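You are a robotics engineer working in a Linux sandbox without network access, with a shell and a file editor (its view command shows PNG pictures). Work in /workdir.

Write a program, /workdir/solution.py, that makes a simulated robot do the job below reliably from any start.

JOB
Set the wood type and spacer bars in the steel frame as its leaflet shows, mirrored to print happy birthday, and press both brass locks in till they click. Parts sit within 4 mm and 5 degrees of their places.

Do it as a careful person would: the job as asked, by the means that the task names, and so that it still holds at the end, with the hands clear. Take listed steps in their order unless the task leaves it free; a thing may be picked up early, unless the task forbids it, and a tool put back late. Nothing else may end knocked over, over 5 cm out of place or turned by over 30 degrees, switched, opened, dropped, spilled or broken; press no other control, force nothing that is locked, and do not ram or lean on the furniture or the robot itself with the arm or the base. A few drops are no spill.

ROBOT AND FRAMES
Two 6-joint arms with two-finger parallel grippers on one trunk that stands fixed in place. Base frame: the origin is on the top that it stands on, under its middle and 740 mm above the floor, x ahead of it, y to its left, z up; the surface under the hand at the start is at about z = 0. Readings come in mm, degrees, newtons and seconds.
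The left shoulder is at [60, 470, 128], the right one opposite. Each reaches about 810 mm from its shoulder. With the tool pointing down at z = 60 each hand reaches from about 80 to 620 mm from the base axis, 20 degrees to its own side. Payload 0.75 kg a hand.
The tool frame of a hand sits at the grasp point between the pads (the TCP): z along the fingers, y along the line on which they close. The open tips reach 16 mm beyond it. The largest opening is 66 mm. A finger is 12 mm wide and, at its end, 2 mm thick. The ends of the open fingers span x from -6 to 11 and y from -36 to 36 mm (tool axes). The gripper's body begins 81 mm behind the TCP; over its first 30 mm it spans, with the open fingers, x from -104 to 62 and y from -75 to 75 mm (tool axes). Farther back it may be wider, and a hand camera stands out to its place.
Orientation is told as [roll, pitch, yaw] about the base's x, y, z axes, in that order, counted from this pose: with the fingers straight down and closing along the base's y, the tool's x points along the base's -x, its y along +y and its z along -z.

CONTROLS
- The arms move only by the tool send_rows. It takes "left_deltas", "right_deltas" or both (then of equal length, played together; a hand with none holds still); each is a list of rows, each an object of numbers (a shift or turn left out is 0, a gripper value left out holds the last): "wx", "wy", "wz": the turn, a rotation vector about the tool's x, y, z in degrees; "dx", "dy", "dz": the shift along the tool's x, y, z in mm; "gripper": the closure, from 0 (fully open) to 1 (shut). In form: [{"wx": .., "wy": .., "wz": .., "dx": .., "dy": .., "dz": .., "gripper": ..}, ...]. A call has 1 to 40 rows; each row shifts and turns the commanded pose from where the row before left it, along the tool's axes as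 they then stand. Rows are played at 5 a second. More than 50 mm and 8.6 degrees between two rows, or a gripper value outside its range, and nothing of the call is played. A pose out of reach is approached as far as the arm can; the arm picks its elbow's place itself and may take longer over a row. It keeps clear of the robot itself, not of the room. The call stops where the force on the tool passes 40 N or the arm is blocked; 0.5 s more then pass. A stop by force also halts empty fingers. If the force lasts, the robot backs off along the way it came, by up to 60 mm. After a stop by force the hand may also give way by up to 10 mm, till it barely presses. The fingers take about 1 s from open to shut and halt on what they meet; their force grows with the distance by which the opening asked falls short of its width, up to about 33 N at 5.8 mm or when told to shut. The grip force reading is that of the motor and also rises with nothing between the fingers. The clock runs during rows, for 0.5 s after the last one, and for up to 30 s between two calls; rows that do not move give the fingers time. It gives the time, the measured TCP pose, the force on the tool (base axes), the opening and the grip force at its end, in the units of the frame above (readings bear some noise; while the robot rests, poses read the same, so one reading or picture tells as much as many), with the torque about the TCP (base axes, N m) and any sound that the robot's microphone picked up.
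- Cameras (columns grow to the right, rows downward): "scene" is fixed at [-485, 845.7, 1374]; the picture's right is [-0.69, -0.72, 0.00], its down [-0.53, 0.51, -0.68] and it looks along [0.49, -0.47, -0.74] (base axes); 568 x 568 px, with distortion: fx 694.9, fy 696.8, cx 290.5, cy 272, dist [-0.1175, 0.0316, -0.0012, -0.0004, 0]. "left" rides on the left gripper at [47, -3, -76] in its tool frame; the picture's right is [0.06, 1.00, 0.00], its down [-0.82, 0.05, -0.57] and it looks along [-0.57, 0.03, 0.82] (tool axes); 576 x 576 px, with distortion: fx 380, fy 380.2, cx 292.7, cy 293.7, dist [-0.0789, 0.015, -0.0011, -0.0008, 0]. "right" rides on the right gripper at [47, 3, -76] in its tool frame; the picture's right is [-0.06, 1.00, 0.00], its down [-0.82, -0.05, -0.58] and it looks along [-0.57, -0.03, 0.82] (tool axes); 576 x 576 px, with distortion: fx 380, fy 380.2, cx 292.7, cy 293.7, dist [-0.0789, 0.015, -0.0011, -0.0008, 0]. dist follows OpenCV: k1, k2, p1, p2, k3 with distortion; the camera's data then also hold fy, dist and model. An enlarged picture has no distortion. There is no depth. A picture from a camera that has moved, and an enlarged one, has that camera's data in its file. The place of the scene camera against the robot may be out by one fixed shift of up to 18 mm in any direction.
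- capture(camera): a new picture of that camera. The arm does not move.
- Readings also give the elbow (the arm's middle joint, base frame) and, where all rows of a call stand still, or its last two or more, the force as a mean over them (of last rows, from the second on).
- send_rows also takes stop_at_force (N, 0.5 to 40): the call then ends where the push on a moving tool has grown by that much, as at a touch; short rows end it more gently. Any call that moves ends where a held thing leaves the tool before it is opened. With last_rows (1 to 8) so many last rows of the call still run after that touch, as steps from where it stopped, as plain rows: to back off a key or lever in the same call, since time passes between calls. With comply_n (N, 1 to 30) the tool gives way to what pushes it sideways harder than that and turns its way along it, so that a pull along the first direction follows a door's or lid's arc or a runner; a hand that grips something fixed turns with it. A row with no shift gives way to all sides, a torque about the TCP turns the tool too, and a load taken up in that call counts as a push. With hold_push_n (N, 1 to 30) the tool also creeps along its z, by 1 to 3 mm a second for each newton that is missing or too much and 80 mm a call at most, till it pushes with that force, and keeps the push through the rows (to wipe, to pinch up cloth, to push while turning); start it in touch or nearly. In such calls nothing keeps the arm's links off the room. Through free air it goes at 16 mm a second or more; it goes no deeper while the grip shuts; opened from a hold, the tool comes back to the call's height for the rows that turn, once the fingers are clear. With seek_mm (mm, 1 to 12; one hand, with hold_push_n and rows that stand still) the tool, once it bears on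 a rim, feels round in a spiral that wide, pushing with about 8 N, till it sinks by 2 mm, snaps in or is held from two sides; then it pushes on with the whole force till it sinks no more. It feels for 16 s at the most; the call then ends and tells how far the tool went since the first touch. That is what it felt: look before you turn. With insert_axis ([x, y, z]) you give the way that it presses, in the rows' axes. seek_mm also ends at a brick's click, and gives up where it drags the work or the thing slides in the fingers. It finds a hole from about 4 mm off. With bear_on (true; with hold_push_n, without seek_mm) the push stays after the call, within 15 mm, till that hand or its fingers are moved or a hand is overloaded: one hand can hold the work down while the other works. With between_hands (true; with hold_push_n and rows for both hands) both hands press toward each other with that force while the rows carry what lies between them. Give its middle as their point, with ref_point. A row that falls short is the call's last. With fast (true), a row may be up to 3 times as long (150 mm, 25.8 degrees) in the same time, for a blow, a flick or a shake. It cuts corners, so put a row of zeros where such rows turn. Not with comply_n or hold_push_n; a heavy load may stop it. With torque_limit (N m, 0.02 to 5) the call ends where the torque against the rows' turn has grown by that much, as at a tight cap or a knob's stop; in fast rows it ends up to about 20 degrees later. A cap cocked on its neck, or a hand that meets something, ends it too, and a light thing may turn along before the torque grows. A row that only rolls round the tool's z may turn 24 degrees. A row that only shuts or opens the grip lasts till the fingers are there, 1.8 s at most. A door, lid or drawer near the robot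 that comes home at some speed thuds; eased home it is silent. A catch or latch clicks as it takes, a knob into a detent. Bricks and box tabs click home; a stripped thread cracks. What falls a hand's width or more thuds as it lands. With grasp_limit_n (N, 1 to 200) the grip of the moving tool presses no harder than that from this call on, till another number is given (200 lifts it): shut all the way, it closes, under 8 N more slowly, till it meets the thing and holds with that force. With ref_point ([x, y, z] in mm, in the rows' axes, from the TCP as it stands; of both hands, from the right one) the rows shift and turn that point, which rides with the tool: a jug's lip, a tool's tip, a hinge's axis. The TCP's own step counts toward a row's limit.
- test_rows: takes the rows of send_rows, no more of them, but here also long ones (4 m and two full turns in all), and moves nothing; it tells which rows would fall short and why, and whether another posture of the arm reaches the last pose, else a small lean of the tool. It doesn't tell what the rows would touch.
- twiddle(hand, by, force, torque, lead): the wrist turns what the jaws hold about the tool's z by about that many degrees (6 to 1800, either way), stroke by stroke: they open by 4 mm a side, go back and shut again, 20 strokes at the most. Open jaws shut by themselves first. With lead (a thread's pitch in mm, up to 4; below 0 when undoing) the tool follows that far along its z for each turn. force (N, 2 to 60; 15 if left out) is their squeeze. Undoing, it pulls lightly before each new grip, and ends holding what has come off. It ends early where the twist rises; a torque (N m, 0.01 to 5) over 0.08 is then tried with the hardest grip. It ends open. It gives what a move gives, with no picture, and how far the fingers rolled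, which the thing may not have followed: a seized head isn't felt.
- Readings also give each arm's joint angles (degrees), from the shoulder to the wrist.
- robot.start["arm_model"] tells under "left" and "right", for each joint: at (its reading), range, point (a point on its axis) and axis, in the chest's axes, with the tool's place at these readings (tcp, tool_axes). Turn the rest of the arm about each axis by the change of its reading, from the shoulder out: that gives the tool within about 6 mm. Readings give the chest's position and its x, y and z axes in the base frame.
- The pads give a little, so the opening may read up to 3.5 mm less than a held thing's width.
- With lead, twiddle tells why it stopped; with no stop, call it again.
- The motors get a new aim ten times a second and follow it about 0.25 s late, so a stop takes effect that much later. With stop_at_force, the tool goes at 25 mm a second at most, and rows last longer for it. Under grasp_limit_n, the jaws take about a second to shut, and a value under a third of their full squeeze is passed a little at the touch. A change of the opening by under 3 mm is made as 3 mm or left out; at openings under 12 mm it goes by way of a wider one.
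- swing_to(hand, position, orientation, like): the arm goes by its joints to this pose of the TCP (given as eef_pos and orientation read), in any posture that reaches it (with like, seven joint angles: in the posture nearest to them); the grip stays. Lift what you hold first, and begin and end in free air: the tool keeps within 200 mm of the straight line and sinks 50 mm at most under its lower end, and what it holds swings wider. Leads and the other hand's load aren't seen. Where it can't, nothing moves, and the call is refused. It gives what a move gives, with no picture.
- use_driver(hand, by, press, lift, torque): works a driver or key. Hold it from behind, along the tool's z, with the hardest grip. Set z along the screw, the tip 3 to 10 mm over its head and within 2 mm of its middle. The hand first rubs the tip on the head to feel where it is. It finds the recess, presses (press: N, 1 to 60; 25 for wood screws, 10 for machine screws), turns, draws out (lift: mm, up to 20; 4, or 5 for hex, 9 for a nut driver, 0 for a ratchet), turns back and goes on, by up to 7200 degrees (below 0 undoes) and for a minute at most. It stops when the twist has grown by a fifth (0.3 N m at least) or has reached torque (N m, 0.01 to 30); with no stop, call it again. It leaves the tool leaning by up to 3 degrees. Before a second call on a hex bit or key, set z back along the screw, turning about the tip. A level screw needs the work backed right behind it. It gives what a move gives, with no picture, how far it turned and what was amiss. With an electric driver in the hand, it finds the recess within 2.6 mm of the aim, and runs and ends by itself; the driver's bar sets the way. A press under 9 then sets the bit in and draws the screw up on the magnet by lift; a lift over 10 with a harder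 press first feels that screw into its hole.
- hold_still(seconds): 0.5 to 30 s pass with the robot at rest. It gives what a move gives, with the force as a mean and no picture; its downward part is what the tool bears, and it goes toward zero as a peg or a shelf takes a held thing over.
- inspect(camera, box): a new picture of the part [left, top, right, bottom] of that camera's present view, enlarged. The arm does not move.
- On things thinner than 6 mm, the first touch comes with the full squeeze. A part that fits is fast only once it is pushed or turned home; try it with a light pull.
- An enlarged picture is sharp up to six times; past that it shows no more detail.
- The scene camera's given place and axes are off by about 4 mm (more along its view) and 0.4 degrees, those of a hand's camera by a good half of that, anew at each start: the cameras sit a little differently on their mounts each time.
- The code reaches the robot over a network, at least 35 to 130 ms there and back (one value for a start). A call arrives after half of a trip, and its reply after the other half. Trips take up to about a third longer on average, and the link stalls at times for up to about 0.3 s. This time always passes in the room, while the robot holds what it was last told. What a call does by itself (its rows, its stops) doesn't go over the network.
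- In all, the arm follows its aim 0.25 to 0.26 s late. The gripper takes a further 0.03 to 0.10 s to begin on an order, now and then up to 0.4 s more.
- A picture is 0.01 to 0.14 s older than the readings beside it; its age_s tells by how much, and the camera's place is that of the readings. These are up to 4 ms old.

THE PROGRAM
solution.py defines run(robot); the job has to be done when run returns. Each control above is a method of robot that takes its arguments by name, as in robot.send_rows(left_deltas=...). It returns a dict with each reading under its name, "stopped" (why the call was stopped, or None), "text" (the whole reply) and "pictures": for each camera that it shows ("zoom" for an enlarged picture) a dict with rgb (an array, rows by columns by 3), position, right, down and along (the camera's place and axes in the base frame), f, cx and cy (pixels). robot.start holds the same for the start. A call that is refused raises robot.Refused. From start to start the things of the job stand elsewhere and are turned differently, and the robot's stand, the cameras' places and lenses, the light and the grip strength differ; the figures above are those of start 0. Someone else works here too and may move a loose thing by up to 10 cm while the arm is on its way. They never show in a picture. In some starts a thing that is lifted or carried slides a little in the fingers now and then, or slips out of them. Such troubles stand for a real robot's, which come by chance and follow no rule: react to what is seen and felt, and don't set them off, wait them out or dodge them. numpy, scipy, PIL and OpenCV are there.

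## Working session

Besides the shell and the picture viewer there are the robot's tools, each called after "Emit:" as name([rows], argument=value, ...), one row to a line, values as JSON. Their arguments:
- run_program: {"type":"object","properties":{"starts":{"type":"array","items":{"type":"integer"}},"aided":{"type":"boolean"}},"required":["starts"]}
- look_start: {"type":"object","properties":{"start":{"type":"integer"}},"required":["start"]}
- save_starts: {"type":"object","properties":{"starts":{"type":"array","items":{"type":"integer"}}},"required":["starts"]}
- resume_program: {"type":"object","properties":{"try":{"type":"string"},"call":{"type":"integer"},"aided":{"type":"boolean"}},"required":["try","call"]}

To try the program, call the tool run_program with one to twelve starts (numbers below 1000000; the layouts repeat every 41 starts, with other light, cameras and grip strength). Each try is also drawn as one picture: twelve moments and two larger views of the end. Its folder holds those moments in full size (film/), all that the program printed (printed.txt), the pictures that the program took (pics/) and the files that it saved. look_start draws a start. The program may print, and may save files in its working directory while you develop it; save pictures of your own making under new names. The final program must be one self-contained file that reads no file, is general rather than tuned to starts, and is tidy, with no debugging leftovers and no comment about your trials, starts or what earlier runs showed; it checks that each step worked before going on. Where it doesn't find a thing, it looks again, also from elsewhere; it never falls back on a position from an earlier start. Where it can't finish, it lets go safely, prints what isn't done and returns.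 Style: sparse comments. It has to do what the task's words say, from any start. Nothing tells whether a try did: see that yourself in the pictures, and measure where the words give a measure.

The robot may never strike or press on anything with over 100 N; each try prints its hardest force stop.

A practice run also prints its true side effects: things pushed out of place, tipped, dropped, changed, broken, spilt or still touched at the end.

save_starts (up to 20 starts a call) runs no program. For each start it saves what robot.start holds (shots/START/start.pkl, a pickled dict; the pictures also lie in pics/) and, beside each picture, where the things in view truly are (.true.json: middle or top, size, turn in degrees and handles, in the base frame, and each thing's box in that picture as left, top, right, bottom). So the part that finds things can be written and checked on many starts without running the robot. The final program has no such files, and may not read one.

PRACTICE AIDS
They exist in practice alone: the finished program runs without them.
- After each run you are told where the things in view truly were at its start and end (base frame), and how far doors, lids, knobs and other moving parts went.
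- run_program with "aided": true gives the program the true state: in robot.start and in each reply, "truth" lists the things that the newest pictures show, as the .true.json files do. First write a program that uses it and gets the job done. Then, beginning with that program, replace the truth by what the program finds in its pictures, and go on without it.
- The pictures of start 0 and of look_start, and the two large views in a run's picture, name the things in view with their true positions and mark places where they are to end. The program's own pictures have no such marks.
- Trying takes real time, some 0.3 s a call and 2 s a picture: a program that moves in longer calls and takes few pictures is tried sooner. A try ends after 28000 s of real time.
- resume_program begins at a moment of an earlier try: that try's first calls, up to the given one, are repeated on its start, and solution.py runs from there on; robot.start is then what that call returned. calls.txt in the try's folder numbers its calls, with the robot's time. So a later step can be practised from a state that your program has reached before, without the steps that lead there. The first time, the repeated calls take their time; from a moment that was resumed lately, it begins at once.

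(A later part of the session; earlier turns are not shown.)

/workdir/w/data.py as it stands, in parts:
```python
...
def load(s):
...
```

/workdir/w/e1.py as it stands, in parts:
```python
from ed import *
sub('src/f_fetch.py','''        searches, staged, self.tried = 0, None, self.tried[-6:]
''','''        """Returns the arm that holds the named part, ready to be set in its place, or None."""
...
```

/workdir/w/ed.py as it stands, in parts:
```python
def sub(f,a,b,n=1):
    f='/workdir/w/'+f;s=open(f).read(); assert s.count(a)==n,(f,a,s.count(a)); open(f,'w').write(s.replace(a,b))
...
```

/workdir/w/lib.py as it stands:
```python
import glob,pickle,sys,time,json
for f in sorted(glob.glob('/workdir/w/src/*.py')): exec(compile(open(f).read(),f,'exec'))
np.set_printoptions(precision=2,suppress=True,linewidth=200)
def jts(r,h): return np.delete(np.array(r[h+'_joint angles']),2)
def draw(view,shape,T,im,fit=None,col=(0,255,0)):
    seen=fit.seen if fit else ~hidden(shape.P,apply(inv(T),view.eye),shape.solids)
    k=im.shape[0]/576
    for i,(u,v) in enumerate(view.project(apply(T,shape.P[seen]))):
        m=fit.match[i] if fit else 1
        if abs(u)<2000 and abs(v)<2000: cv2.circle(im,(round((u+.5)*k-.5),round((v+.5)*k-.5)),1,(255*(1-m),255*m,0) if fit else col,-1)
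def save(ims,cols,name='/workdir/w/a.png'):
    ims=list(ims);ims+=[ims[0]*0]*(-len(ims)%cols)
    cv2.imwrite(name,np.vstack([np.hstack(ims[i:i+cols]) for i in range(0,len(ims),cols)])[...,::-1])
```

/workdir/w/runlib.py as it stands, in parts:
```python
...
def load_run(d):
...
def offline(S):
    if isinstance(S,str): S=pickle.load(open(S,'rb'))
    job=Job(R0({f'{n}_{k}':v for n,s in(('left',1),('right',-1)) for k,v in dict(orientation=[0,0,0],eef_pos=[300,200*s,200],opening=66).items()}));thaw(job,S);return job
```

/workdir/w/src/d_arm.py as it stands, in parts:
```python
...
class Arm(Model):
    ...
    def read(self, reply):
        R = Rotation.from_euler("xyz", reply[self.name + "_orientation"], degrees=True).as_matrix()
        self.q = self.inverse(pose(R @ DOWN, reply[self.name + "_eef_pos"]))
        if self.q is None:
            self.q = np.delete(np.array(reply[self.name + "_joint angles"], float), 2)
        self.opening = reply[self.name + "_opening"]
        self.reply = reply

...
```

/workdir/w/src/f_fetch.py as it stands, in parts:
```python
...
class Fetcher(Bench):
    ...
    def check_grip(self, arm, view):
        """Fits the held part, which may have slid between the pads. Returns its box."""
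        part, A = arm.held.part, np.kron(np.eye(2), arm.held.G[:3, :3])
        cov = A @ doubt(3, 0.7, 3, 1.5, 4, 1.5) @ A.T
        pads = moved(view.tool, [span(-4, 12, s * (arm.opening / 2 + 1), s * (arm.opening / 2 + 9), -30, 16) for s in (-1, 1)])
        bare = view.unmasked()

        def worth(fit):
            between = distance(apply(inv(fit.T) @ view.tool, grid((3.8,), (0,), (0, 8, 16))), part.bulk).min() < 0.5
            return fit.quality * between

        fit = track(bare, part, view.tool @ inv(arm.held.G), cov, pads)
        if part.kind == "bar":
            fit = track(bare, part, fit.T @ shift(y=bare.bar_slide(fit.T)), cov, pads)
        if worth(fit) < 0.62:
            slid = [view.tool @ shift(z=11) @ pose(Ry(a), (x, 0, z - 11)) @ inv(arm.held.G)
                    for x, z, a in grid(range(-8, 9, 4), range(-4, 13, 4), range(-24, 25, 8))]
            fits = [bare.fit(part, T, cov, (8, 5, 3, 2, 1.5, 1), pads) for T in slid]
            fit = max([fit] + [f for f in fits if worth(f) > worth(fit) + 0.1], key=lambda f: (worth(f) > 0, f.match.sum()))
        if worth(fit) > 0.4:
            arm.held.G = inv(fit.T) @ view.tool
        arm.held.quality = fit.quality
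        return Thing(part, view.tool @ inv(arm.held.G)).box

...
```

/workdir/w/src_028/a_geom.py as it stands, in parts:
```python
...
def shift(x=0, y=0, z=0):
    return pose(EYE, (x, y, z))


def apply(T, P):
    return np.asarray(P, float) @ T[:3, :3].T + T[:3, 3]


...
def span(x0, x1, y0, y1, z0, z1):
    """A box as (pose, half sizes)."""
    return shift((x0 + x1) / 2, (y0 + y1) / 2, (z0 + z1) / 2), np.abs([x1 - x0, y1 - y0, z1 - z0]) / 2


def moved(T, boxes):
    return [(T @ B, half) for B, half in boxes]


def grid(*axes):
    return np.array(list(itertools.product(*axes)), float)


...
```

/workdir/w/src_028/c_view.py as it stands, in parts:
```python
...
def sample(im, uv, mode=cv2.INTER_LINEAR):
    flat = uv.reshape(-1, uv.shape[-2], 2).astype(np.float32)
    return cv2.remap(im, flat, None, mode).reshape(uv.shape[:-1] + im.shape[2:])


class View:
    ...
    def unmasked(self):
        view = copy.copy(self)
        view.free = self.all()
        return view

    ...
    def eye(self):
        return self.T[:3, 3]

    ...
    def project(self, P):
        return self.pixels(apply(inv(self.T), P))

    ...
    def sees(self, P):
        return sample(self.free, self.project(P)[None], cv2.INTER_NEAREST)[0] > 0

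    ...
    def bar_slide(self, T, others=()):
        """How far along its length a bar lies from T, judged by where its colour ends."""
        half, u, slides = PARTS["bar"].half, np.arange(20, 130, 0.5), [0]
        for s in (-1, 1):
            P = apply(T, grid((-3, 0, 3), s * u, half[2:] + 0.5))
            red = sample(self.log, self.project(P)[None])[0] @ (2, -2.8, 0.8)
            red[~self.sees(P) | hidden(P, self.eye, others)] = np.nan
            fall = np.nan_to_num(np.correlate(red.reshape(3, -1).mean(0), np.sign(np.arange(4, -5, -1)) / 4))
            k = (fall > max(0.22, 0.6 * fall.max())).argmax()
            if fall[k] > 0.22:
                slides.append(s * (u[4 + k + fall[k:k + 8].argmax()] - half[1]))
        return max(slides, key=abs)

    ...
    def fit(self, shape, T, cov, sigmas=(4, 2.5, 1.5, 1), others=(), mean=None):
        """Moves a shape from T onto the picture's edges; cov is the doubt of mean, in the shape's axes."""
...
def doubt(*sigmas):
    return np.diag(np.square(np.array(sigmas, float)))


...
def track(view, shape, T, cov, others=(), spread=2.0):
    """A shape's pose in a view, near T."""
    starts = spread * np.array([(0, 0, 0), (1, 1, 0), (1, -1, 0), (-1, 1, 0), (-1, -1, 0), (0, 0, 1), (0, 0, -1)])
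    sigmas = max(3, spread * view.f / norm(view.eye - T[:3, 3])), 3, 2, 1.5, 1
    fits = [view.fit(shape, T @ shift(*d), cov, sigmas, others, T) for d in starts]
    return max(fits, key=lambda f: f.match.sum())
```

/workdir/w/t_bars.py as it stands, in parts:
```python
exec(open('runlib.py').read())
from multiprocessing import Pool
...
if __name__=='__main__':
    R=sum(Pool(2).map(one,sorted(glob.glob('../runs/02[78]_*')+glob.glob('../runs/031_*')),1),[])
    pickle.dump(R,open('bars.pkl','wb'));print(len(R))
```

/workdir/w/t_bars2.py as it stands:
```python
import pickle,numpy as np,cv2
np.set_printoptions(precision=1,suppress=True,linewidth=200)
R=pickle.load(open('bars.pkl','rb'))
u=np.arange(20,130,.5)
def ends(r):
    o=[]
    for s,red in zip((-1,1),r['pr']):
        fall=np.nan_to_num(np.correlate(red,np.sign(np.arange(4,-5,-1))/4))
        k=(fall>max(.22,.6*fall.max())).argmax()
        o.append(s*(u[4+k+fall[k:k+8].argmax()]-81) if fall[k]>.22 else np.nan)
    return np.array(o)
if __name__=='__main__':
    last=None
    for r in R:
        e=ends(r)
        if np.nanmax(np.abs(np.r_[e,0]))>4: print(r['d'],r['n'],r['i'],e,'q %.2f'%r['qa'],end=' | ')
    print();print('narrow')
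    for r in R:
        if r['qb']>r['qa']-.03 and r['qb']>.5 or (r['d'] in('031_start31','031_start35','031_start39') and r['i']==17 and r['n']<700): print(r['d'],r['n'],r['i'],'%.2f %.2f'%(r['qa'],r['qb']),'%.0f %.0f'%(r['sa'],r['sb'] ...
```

View /workdir/w/a.png

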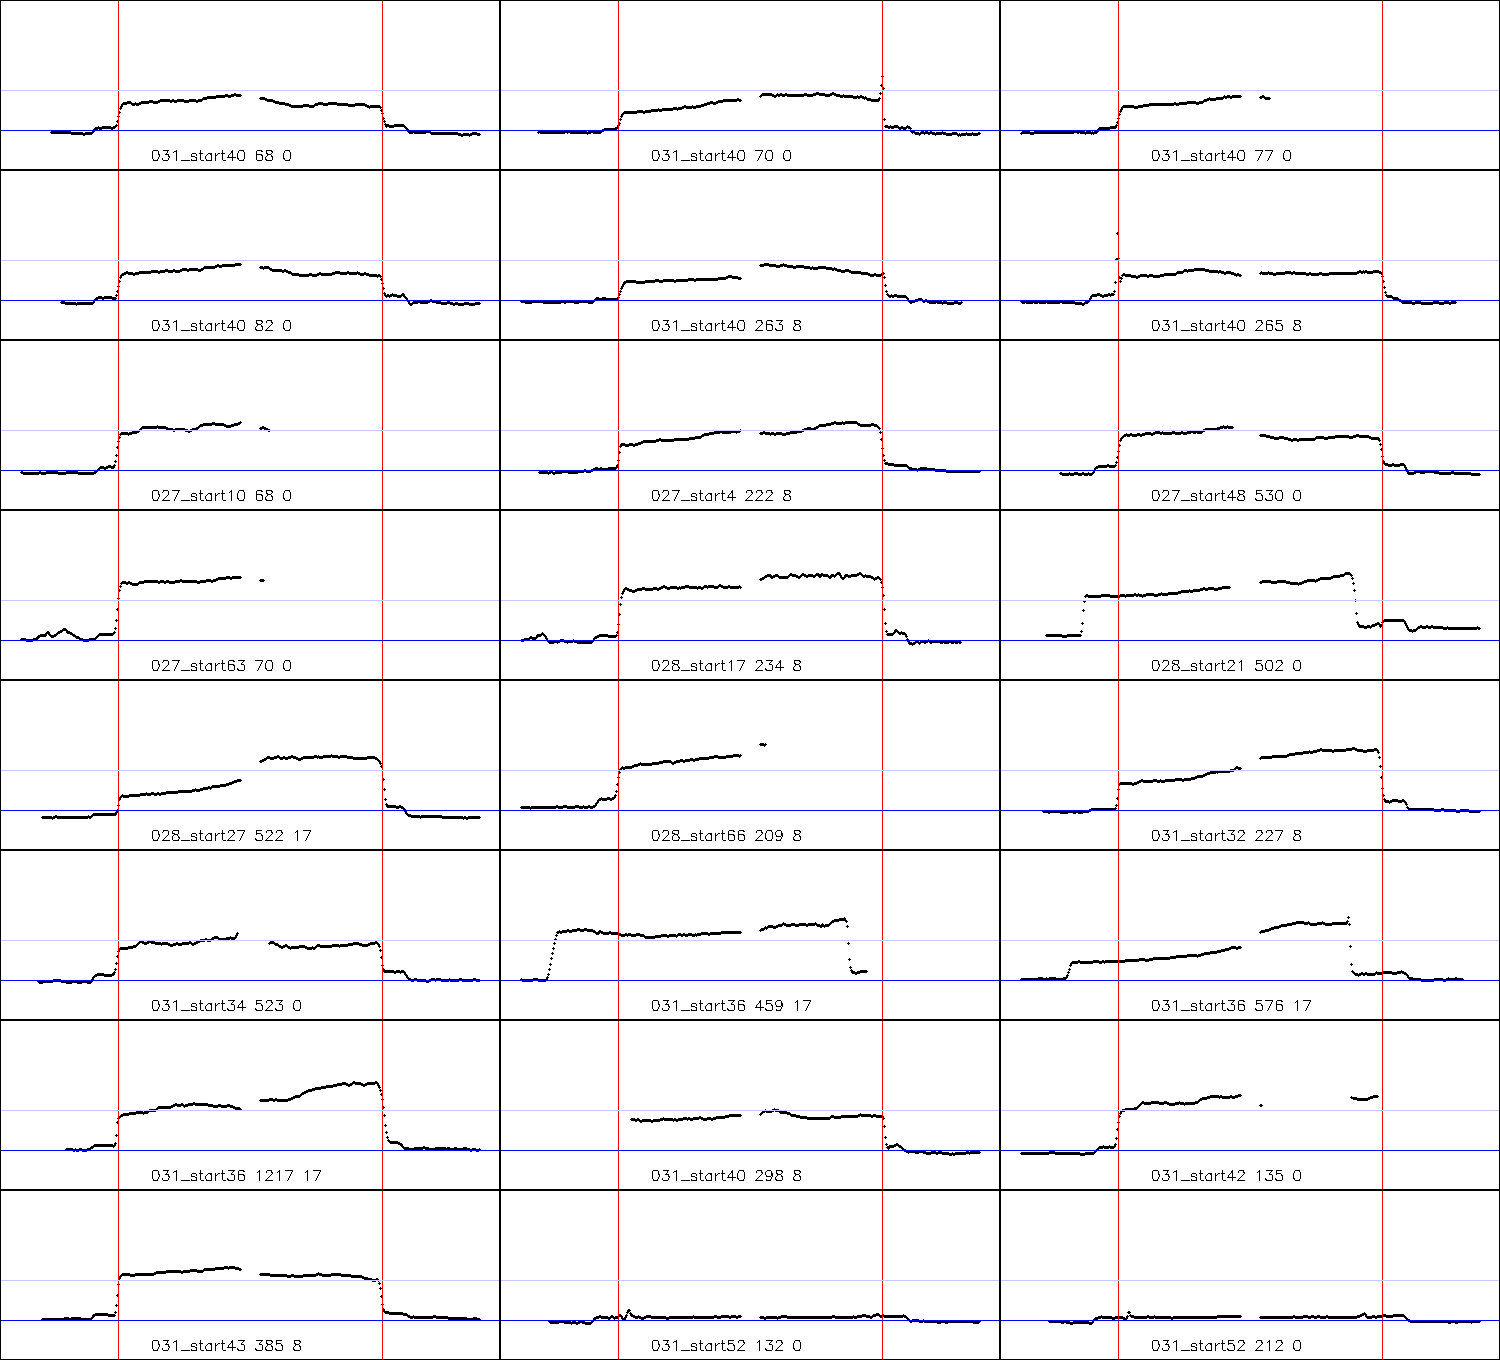

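```bash
cd /workdir/runs; awk '/== step 0/{f=1} f' 031_start52/log.txt | cut -c1-150 | head -60; echo; echo ======; grep -v "^      \[" 031_start36/log.txt | awk '/== step 0/{f=1} f' | head -24| cut -c1-150;  awk '/== step 17/{f=1} f' 031_start36/log.txt | cut -c1-150 | sed -n '12,75p'
```

```text
== step 0 call 53 t 87.5 cpu 68
  [55] inspect bar@[359, 208, 17] 604/242 -> bar@[358, 207, 17] 581/140 whole 1.00
  [59] pick left True open 16.0/17.0 tilt 25 q [ 29.  -4. 127.  26.  45. 123.] 
FAULT 0 (22, 0, 12, 0)
  [61] sight F [291.8  -1.6   9.   -0.    0.    0.4] G [-0.4 -0.8 -0. ] pad [ 0.2 37.2  5.6] q0.80
      [12.  0. 18. -0. -0. -0.] -> [12.7  1.2 17.5  0.1 -0.1 -0. ] 
      [12.  0. 12. -0. -0. -0.] -> [11.7  1.9 11.3  0.3  0.1  0.2] 
== step 1 call 66 t 148.7 cpu 71
  [68] sight F [291.2  -1.1   9.3   0.    0.    0.1] None
      meas bar False [-10.   0.   0.] q0.13 slide 0.0
  [70] sight F [288.5  -1.2   9.1   0.1   0.1   0.2] None
      meas bar False [-10.   0.   0.] q0.10 slide 0.0
Trying again: the frame is not where it was
== step 1 call 74 t 160.3 cpu 72
  [76] sight F [290.9  -1.1   9.2   0.1  -0.1   0.2] None
      meas bar False [-10.   0.   0.] q0.12 slide 0.0
  [78] sight F [288.6  -1.    8.9   0.2   0.1   0.2] None
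      meas bar False [-10.   0.   0.] q0.13 slide 0.0
Trying again: the frame is not where it was
== step 1 call 82 t 172.6 cpu 74
  [84] sight F [291.1  -1.2   9.1   0.1  -0.1   0.2] None
      meas bar False [-10.   0.   0.] q0.11 slide 0.0
  [86] sight F [288.5  -1.2   8.9   0.1   0.1   0.3] None
      meas bar False [-10.   0.   0.] q0.12 slide 0.0
Trying again: the frame is not where it was
== step 1 call 90 t 184.9 cpu 75
  [92] sight F [291.1  -1.3   9.2   0.   -0.1   0.2] None
      meas bar False [-10.   0.   0.] q0.12 slide 0.0
  [94] sight F [288.7  -1.4   8.9   0.2   0.1   0.3] None
      meas bar False [-10.   0.   0.] q0.11 slide 0.0
Trying again: the frame is not where it was
== step 1 call 98 t 197.0 cpu 76
  [100] sight F [291.3  -1.1   9.3   0.1  -0.1   0.2] None
      meas bar False [-10.   0.   0.] q0.14 slide 0.0
  [102] sight F [288.7  -1.2   9.    0.2   0.1   0.2] None
      meas bar False [-10.   0.   0.] q0.12 slide 0.0
Trying again: the frame is not where it was
== step 1 call 106 t 208.9 cpu 77
  [108] sight F [291.4  -1.1   9.2   0.   -0.1   0.2] None
      meas bar False [-10.   0.   0.] q0.10 slide 0.0
  [110] sight F [288.8  -1.2   9.2   0.1   0.2   0.3] None
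      meas bar False [-10.   0.   0.] q0.11 slide 0.0
Trying again: the frame is not where it was
== step 1 call 114 t 220.8 cpu 78
  [116] sight F [291.8  -1.7   9.5  -0.   -0.1   0.1] None
      meas bar False [-10.   0.   0.] q0.13 slide 0.0
  [118] sight F [289.1  -1.    8.7   0.2   0.1   0.3] None
      meas bar False [-10.   0.   0.] q0.12 slide 0.0
Trying again: the frame is not where it was
== step 1 call 122 t 232.6 cpu 79
  [124] sight F [291.2  -1.    9.    0.1  -0.1   0.2] None
      meas bar False [-10.   0.   0.] q0.11 slide 0.0
  [126] sight F [288.7  -1.    8.8   0.1   0.1   0.3] None
      meas bar False [-10.   0.   0.] q0.13 slide 0.0
Trying again: the frame is not where it was
== step 1 call 130 t 244.7 cpu 80
  [132] sight F [291.5  -1.3   9.3   0.   -0.2   0.2] None
      meas bar False [-10.   0.   0.] q0.11 slide 0.0
  [134] sight F [289.1  -1.4   9.    0.1   0.2   0.3] None
      meas bar False [-10.   0.   0.] q0.12 slide 0.0

======
== step 0 call 53 t 92.0 cpu 63
  [55] inspect bar@[522, 295, 17] 510/105 -> bar@[525, 292, 17] 450/99 whole 1.00
  [60] pick left True open 16.0/17.0 tilt 25 q [ 16.  11. 108.  11.  40. 146.] 
FAULT 0 (0, -33, 10, 0)
  [62] sight F [325.2  -5.    9.    0.1  -0.2   0.1] G [-0.2 -1.3  0.6] pad [ 0.2 32.4  2.4] q0.83
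== step 1 call 67 t 163.1 cpu 71
  [69] sight F [325.9  -4.9   9.3   0.   -0.2  -0.2] None
      meas bar False [-10.5  -1.    0.7] q0.61 slide -34.0
  [71] sight F [325.5  -4.9   9.3   0.2   0.1  -0. ] None
      meas bar False [-11.3  -1.6  -0.1] q0.58 slide -34.5
  [73] sight F [325.6  -5.3   8.6   0.1  -0.1  -0.1] None
      meas bar False [-10.2  -1.2   1.1] q0.59 slide -46.5
  [76] sight F [324.3  -5.7   7.7  -0.1  -0.1  -0.2] None
  [79] stroke 1 right [19.8]
  [81] sight F [325.9  -5.    9.2  -0.1  -0.1  -0.1] None
      meas bar True [-10.6   0.   -0.9] q0.88 slide -0.5
  [83] sight F [324.6  -6.6   8.8   0.   -0.   -0. ] None
  [88] stroke 2 right [18.4 17.7]
== step 1 call 88 t 217.8 cpu 73
  [90] sight F [325.3  -6.1   8.5   0.   -0.   -0.1] None
  [93] stroke 1 right [6.8]
  [95] sight F [326.1  -4.4   9.4   0.   -0.1  -0.1] None
      meas bar True [-0.4  0.2  0. ] q0.85 slide -0.5
  [98] inspect flower@[457, 128, 19] 268/107 -> flower@[457, 127, 21] 246/98 whole 1.00
  [440] sight F [326.4  -5.6   9.1   0.   -0.1  -0.1] None
      meas Y True [-0.8  0.5  0.2] q0.73 
  [443] inspect bar@[409, 257, 17] 428/116 -> bar@[408, 256, 18] 452/178 whole 0.94
  [447] pick left True open 15.7/17.0 tilt 25 q [ 15.   6. 113.  25.  57.  92.] 
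FAULT 2 (0, -16, 12, 0)
  [449] sight F [327.1  -5.6   8.5   0.    0.   -0. ] G [-0.4 -2.   0.3] pad [ 0.4 34.7  5.7] q0.81
      [  0. -16.  18.  -0.   0.   0.] -> [  0.2 -17.4  20.7  -0.3  -0.1   0. ] 
      [  0. -16.  12.  -0.   0.   0.] -> [  0.7 -17.8  19.5  -0.7  -0.3   0.3] 
== step 18 call 453 t 1119.7 cpu 161
  [455] sight F [326.1  -5.7   9.    0.   -0.2  -0. ] None
      meas bar False [0. 0. 0.] q0.46 slide -25.5
  [457] sight F [326.2  -5.3   8.4   0.1  -0.   -0.1] None
      meas bar False [0. 0. 0.] q0.40 slide -25.5
  [459] sight F [326.2  -5.1   8.5   0.1   0.2   0. ] None
      meas bar False [0. 0. 0.] q0.42 slide -34.0
  [462] sight F [325.6  -5.9   8.7  -0.    0.1  -0.2] None
      [-41.2 -76.8  23.6] -> [-36.2 -92.1  19.5] [-4.6, -15.9, 4.7]
  [465] stroke 1 right [16.5]
Trying again: the frame is not where it was
== step 18 call 469 t 1154.7 cpu 163
  [471] sight F [328.8   2.    8.9  -0.   -0.2  -1.2] None
      meas bar False [-1.2 -0.7  0.3] q0.78 slide -25.5
  [473] sight F [328.8   2.3   9.1  -0.   -0.2  -1.4] None
      meas bar False [-1.2 -0.7  0.3] q0.43 slide -28.5
  [475] sight F [329.4   1.4   8.7  -0.1  -0.1  -1.4] None
      meas bar False [ 0.3 -2.3  1.8] q0.46 slide -28.5
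  [477] sight F [328.4   1.9   8.7   0.    0.   -1.3] None
      [-40.9 -76.8  23.6] -> [-36.9 -92.2  18.9] [-4.3, -14.8, 6.3]
  [480] stroke 1 right [16.]
Trying again: the frame is not where it was
== step 18 call 484 t 1185.3 cpu 165
  [486] sight F [331.9   9.9   9.   -0.1  -0.2  -2.5] None
      meas bar False [-2.3 -0.7 -0.1] q0.62 slide -16.5
  [488] sight F [332.   10.2   9.2  -0.   -0.2  -2.6] None
      meas bar False [-1.3 -1.   1.2] q0.67 slide -27.0
  [490] sight F [332.2   9.    8.1  -0.3  -0.2  -2.6] None
      meas bar False [-0.1 -2.5  2.9] q0.75 slide -27.0
  [492] sight F [331.1   9.9   8.2   0.1  -0.2  -2.6] None
      [-41.3 -76.8  23.6] -> [-37.5 -92.   17.7] [-3.1, -14.5, 5.5]
  [495] stroke 1 right [14.8]
Trying again: the frame is not where it was
== step 18 call 499 t 1216.4 cpu 166
  [501] sight F [334.3  17.5   8.8  -0.1  -0.1  -3.7] None
      meas bar False [-2.2 -3.4  0.3] q0.63 slide -16.0
  [503] sight F [334.2  17.8   8.9   0.1  -0.   -3.9] None
      meas bar False [-1.  -5.1  1. ] q0.63 slide -26.5
  [505] sight F [334.8  17.4   8.7  -0.1  -0.1  -3.8] None
      meas bar False [ 0.3 -5.8  3.3] q0.77 slide -26.5
  [507] sight F [333.7  18.    8.3   0.1  -0.1  -3.8] None
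      [-40.9 -76.8  23.6] -> [-39.  -88.5  17. ] [-3.0, -11.5, 1.1]
  [510] stroke 1 right [14.]
Trying again: the frame is not where it was
== step 18 call 514 t 1246.9 cpu 168
  [516] sight F [337.7  28.7   9.1  -0.1  -0.2  -5.5] None
      meas bar False [-2.5 -4.5  0.7] q0.51 slide -16.0
  [518] sight F [338.   28.6   9.   -0.   -0.1  -5.7] None
      meas bar False [-3.  -5.   2.1] q0.47 slide -27.0
  [520] sight F [338.   27.5   8.5  -0.1  -0.1  -5.5] None
      meas bar False [-3.  -5.   2.1] q0.39 slide -27.0
  [522] sight F [337.   28.2   8.6  -0.   -0.   -5.4] None
      [-44.2 -76.8  23.6] -> [-42.2 -89.7  15.8] [-2.5, -12.2, 0.2]
  [525] stroke 1 right [12.9]
Trying again: the frame is not where it was
== step 18 call 529 t 1278.0 cpu 170
```

```bash
cd /workdir/w; grep -h -B1 -A1 "heard snap" ../runs/02[78]_*/log.txt ../runs/031*/log.txt | grep -A1 "heard snap" | grep -v -e SOUND -e '^--' | awk '{gsub(/[\[\]]/," ");print $3}' | sort -n | uniq -c; grep -h "meas lock True" ../runs/02[78]_*/log.txt | awk '{gsub(/[\[\]]/," ");print $4}' | sort -n | awk '{a[NR]=$1} END{for(i=0;i<=10;i++) printf "%s ", a[int(1+i*(NR-1)/10)]; print NR}'
cat > t_bars4.py <<'E'
exec(open('runlib.py').read())
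from multiprocessing import Pool
def one(d):
    V,_=load_run(d);out=[]
    for n,v in V.items():
        if v.state['active']!=v.arm: continue
        job=offline(v.state);arm=job.active
        if not arm.held or arm.held.part.kind!='bar': continue
        part, A = arm.held.part, np.kron(np.eye(2), arm.held.G[:3, :3])
        cov = A @ doubt(3, 0.7, 3, 1.5, 4, 1.5) @ A.T
        pads = moved(v.tool, [span(-4, 12, s * (arm.opening / 2 + 1), s * (arm.opening / 2 + 9), -30, 16) for s in (-1, 1)])
        bare = v.unmasked()
        M = track(bare, part, v.tool @ inv(arm.held.G), cov, pads).T
        u=np.arange(20,130,.5);pr=[]
        for s in(-1,1):
            P=apply(M,grid((-3,0,3),s*u,(8,)));red=sample(v.log,v.project(P)[None])[0]@(2,-2.8,.8)
            red[~bare.sees(P)]=np.nan;pr.append(red.reshape(3,-1).mean(0))
        out.append(dict(d=d[8:],n=n,i=-1,pr=pr,file=v.file,qa=0))
    return out
if __name__=='__main__':
    R=sum(Pool(2).map(one,sorted(glob.glob('../runs/02[78]_*')+glob.glob('../runs/031_*')),1),[])
    pickle.dump(R,open('bars_held.pkl','wb'));print(len(R))
E
time python3 t_bars4.py
```

```text
     30 6.5
     27 14.5
-1.1 0.1 0.4 0.5 0.6 0.7 0.7 0.8 1. 2.2 3. 73
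117
real	1m21.736s
user	2m16.649s
sys	0m16.420s
```

```bash
cd /workdir/w; cat > t_bars5.py <<'E'
from t_bars2 import *
from numpy.lib.stride_tricks import sliding_window_view
R=R+pickle.load(open('bars_held.pkl','rb'))
def new(r):
    o=[]
    for s,red in zip((-1,1),r['pr']):
        w=sliding_window_view(red,9);inner,outer=w[:,:4].mean(1),w[:,5:].mean(1)
        fall=np.nan_to_num(inner-outer)
        ends=(fall>.12)&(outer<.6*np.fmin.accumulate(inner))
        k=ends.argmax()
        o.append(s*(u[4+k+fall[k:k+8].argmax()]-81) if ends[k] else np.nan)
    return np.array(o)
n0=n1=0
pick=[]
for r in R:
    a,b=ends(r),new(r);n0+=np.isfinite(a).sum();n1+=np.isfinite(b).sum()
    if np.abs(np.nan_to_num(a)-np.nan_to_num(b)).max()>3: print(r['d'],r['n'],r['i'],a,b);pick.append(r)
print(n0,n1,len(pick))
print([(r['d'],r['n'],new(r)) for r in R if r['i']<0 and np.abs(np.nan_to_num(new(r))).max()>4])
ims=[]
for r in pick[::len(pick)//24+1]:
    pl=np.full((170,500,3),255,np.uint8)
    for s,p in zip((-1,1),r['pr']):
        for x,y in zip(u,p):
            if y==y: cv2.circle(pl,(int(250+s*(x-15)*2),int(130-y*80)),1,(0,0,0),-1)
        cv2.line(pl,(250+s*132,0),(250+s*132,200),(0,0,255))
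    cv2.line(pl,(0,130),(500,130),(255,0,0));cv2.putText(pl,f"{r['d']} {r['n']} {r['i']} {ends(r)} {new(r)}",(10,160),0,.5,0);cv2.rectangle(pl,(0,0),(499,169),0)
    ims.append(pl)
ims+=[ims[0]*0]*(-len(ims)%3)
cv2.imwrite('a.png',np.vstack([np.hstack(ims[i:i+3]) for i in range(0,len(ims),3)]))
E
python3 t_bars5.py
```

```text
027_start50 589 0 [ nan -0.5] [-14.5  -0.5]
031_start32 444 17 [ nan -4.5] [-9.5 -4.5]
031_start35 84 0 [nan nan] [14.5  nan]
031_start36 484 17 [nan -4.] [-9.5 -4. ]
031_start36 486 17 [  nan -16.5] [-25.  -16.5]
031_start36 499 17 [nan -4.] [-9.5 -4. ]
031_start36 501 17 [ nan -16.] [-24.5 -16. ]
031_start36 514 17 [nan -4.] [-9.5 -4. ]
031_start36 516 17 [ nan -16.] [-24.5 -16. ]
031_start36 529 17 [nan -4.] [-9.5 -4. ]
031_start36 531 17 [ nan -16.] [-25. -16.]
031_start36 544 17 [nan -4.] [-9. -4.]
031_start36 559 17 [nan -4.] [-9. -4.]
031_start36 561 17 [ nan -16.] [-24.5 -16. ]
031_start36 574 17 [ nan -3.5] [-8.5 -3.5]
031_start36 576 17 [ nan -16.] [-24.5 -16. ]
031_start36 589 17 [nan -3.] [-8. -3.]
031_start36 591 17 [ nan -16.] [-24.5 -16. ]
031_start36 606 17 [  nan -16.5] [-24.5 -16.5]
031_start36 621 17 [ nan -16.] [-23. -16.]
031_start36 623 17 [  nan -16.5] [-24.  -16.5]
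031_start40 277 8 [-46.5   1.5] [1.  1.5]
031_start40 279 8 [-46.   1.] [1.5 1. ]
031_start40 283 8 [-46.5   1.5] [0.5 1.5]
031_start40 285 8 [-46.   1.] [1.5 1. ]
031_start40 294 8 [-46.5   1.5] [1.  1.5]
031_start40 296 8 [-46.   1.] [1.5 1. ]
031_start40 305 8 [-46.5   1.5] [0.5 1.5]
031_start40 307 8 [-46.   1.] [1. 1.]
031_start40 316 8 [-46.5   1.5] [1.  1.5]
031_start40 318 8 [-46.   1.] [1.5 1. ]
031_start42 279 8 [nan 21.] [18. 21.]
031_start43 329 8 [nan nan] [nan 12.]
031_start43 331 8 [nan nan] [ nan 10.5]
031_start43 333 8 [nan nan] [nan 8.5]
031_start52 70 0 [nan nan] [nan -7.]
031_start52 134 0 [nan nan] [nan -8.]
031_start52 150 0 [nan nan] [ nan -6.5]
031_start78 247 8 [nan 11.] [ 4. 11.]
031_start78 249 8 [ nan 11.5] [ 5.  11.5]
031_start78 253 8 [nan  8.] [5.  8.5]
031_start78 544 17 [nan 12.] [nan nan]
031_start78 548 17 [nan -5.] [nan nan]
031_start78 553 17 [nan  6.] [nan nan]
031_start78 555 17 [nan 8.5] [nan nan]
031_start78 559 17 [nan -6.] [nan nan]
031_start39 210 -1 [-2. nan] [-2. 11.]
031_start42 266 -1 [nan nan] [nan 20.]
031_start42 553 -1 [nan nan] [-17.5   nan]
031_start43 350 -1 [nan nan] [-8. nan]
830 909 50
[('028_start21', 60, array([ nan, -9.5])), ('028_start26', 210, array([  nan, -36.5])), ('028_start26', 217, array([ nan, -37.])), ('031_start35', 61, array([ nan, 32.5])), ('031_start39', 210, array([-2., 11.])), ('031_start42', 266, array([nan, 20.])), ('031_start42', 553, array([-17.5,   nan])), ('031_start43', 350, array([-8., nan]))]
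```

```bash
cd /workdir/w; cat >> t_bars5.py <<'E'
sel=[r for r in R if (r['d'],r['n'],r['i']) in [('027_start50',589,0),('031_start35',61,-1),('031_start39',210,-1),('031_start42',266,-1),('031_start42',553,-1),('031_start43',350,-1),('031_start43',329,8),('031_start78',544,17)]]
ims=[]
for r in sel:
    pl=np.full((170,460,3),255,np.uint8)
    for s,p in zip((-1,1),r['pr']):
        for x,y in zip(u,p):
            if y==y: cv2.circle(pl,(int(230+s*(x-15)*2),int(130-y*80)),1,(0,0,0),-1)
        cv2.line(pl,(230+s*132,0),(230+s*132,200),(0,0,255))
    cv2.line(pl,(0,130),(500,130),(255,0,0));cv2.putText(pl,f"{r['d']} {r['n']} {r['i']} {ends(r)} {new(r)}",(10,160),0,.5,0)
    ims.append(np.vstack([cv2.resize(cv2.imread(r['file']),(460,460)),pl]))
cv2.imwrite('a.png',np.vstack([np.hstack(ims[i:i+4]) for i in range(0,len(ims),4)]))
E
python3 t_bars5.py >/dev/null
```

```text
(no output)
```

View /workdir/w/a.png

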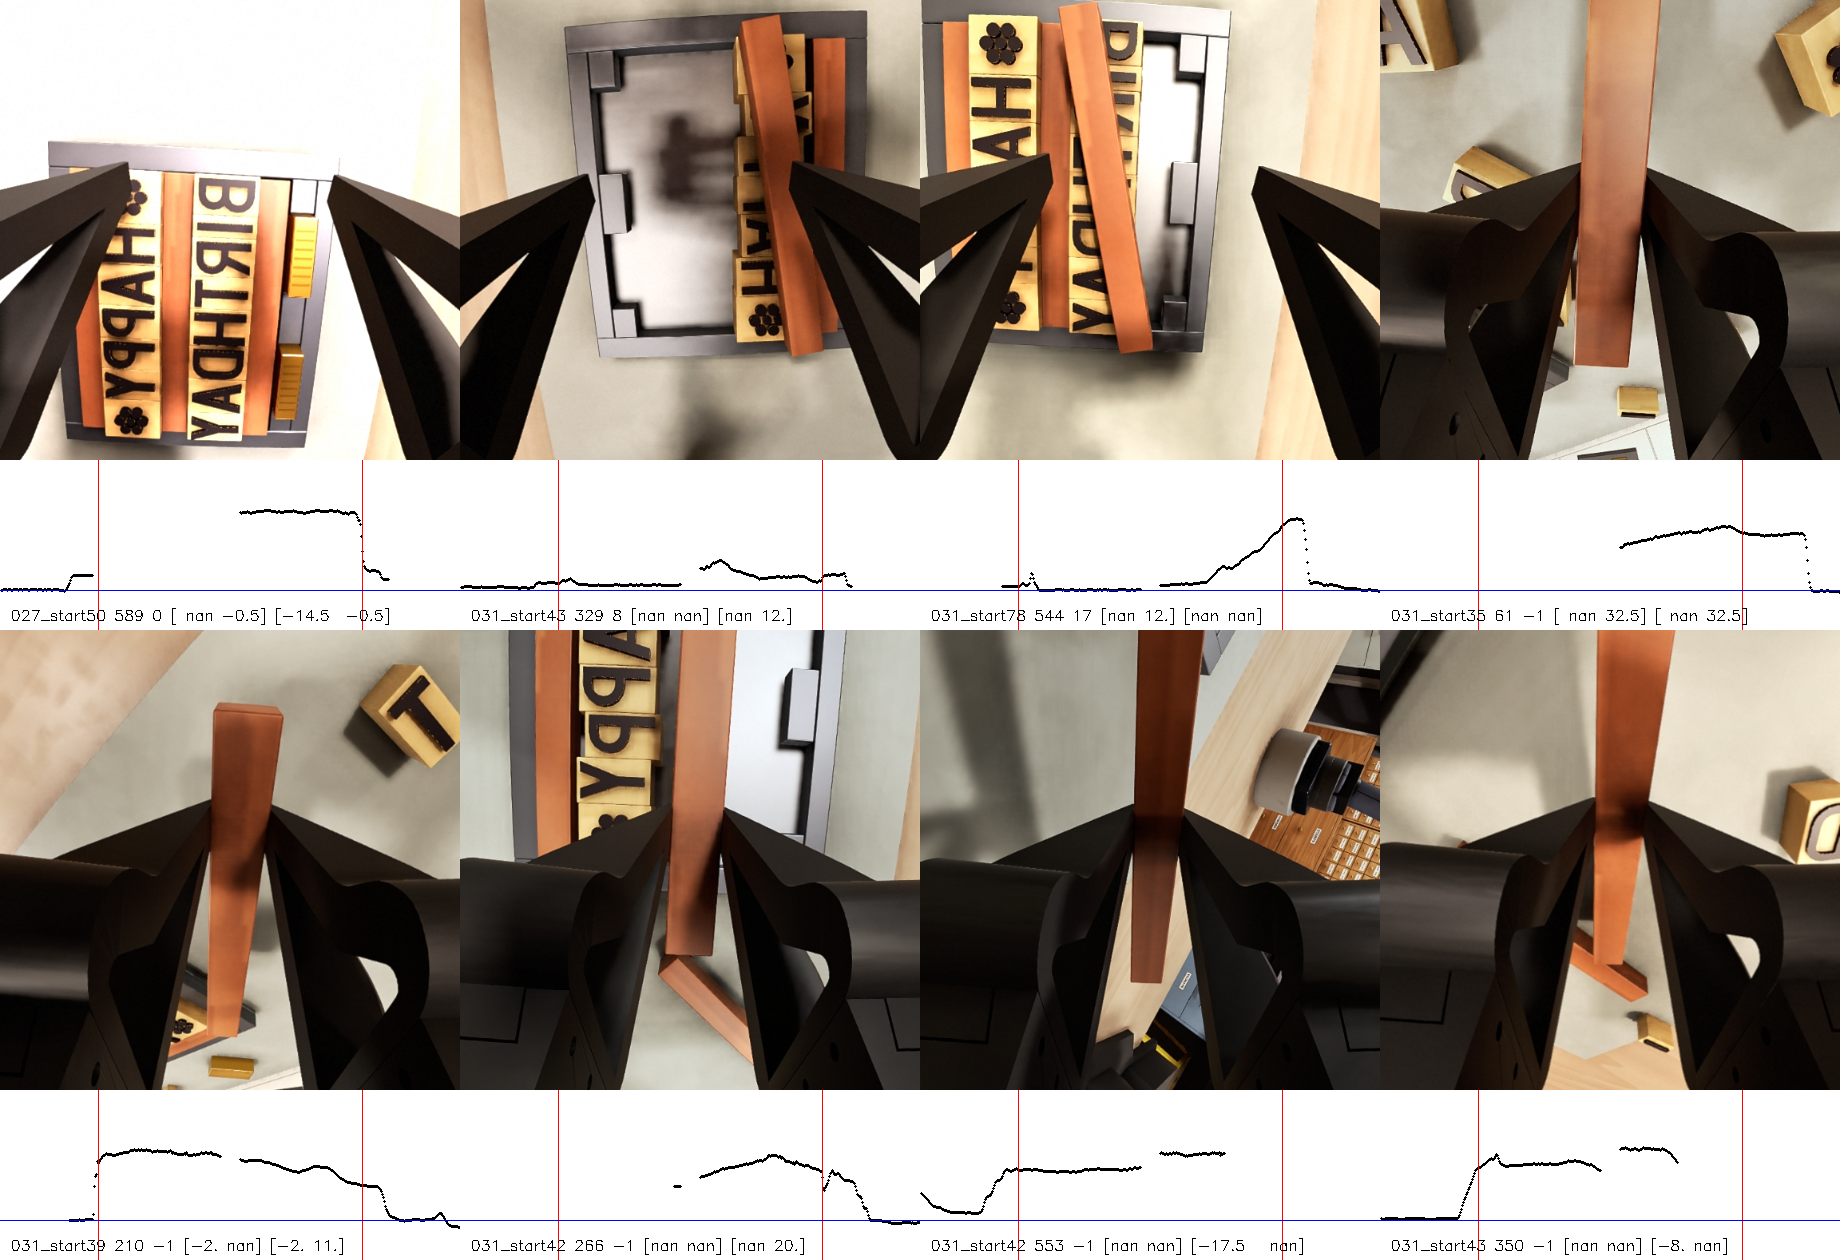

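```bash
cd /workdir/w; cp -r src src_031; cat ed.py; cat > /tmp/e.py <<'E'
exec(open('ed.py').read())
sub('src/c_view.py','''            fall = np.nan_to_num(np.correlate(red.reshape(3, -1).mean(0), np.sign(np.arange(4, -5, -1)) / 4))
            k = (fall > max(0.22, 0.6 * fall.max())).argmax()
            if fall[k] > 0.22:
                slides.append(s * (u[4 + k + fall[k:k + 8].argmax()] - half[1]))
''','''            line = np.convolve(red.reshape(3, -1).mean(0), np.ones(4) / 4, "valid")
            inner, outer = line[:-5], line[5:]
            fall = np.nan_to_num(inner - outer)
            ends = (fall > 0.12) & (outer < 0.6 * np.fmin.accumulate(inner)) & (np.cumsum(inner > 0) > 36)
            slides += [s * (u[4 + k + fall[k:k + 8].argmax()] - half[1]) for k in np.flatnonzero(ends)[:1]]
''')
sub('src/f_fetch.py','''            fit = track(bare, part, fit.T @ shift(y=bare.bar_slide(fit.T)), cov, pads)
''','''            fit = max(fit, track(bare, part, fit.T @ shift(y=bare.bar_slide(fit.T)), cov, pads), key=worth)
''')
E
python3 /tmp/e.py; cat > t_bars6.py <<'E'
exec(open('runlib.py').read())
from multiprocessing import Pool
def one(d):
    V,_=load_run(d);out=[]
    for n,v in V.items():
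        if v.state['active']!=v.arm: continue
        job=offline(v.state);arm=job.active
        if not arm.held or arm.held.part.kind!='bar': continue
        part, A = arm.held.part, np.kron(np.eye(2), arm.held.G[:3, :3])
        cov = A @ doubt(3, 0.7, 3, 1.5, 4, 1.5) @ A.T
        pads = moved(v.tool, [span(-4, 12, s * (arm.opening / 2 + 1), s * (arm.opening / 2 + 9), -30, 16) for s in (-1, 1)])
        bare = v.unmasked();G0=arm.held.G.copy()
        a = track(bare, part, v.tool @ inv(arm.held.G), cov, pads);sl=bare.bar_slide(a.T)
        if abs(sl)<3: continue
        b=track(bare, part, a.T @ shift(y=sl), cov, pads);job.check_grip(arm,v)
        print(d,n,sl,'%.2f %.2f'%(a.quality,b.quality),(arm.held.G@inv(G0))[:3,3],flush=True)
if __name__=='__main__':
    Pool(2).map(one,['../runs/'+d for d in '028_start21 028_start26 031_start35 031_start39 031_start42 031_start43 028_start20'.split()],1)
E
python3 t_bars6.py
```

```text
def sub(f,a,b,n=1):
    f='/workdir/w/'+f;s=open(f).read(); assert s.count(a)==n,(f,a,s.count(a)); open(f,'w').write(s.replace(a,b))
def between(f,a,b,new):
    f='/workdir/w/'+f;s=open(f).read(); i=s.index(a); j=s.index(b,i) if b else len(s); open(f,'w').write(s[:i]+new+s[j:])
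../runs/028_start21 60 -9.5 0.65 0.78 [-0.1  10.06  0.03]
../runs/028_start26 210 -36.5 0.51 0.80 [ 0.71 35.47  3.13]
../runs/028_start26 217 -37.0 0.51 0.84 [ 0.15 36.68 -1.12]
../runs/031_start35 61 32.5 0.38 0.50 [ 0.13 -3.48 -1.21]
../runs/031_start39 210 11.0 0.72 0.62 [ 0.54  1.74 -3.98]
../runs/031_start42 266 20.0 0.81 0.69 [ 0.68 -2.45  3.56]
../runs/031_start42 553 -17.5 0.87 0.71 [ 1.41  1.32 -0.22]
../runs/031_start43 350 -8.0 0.53 0.48 [0.21 6.58 7.69]
```

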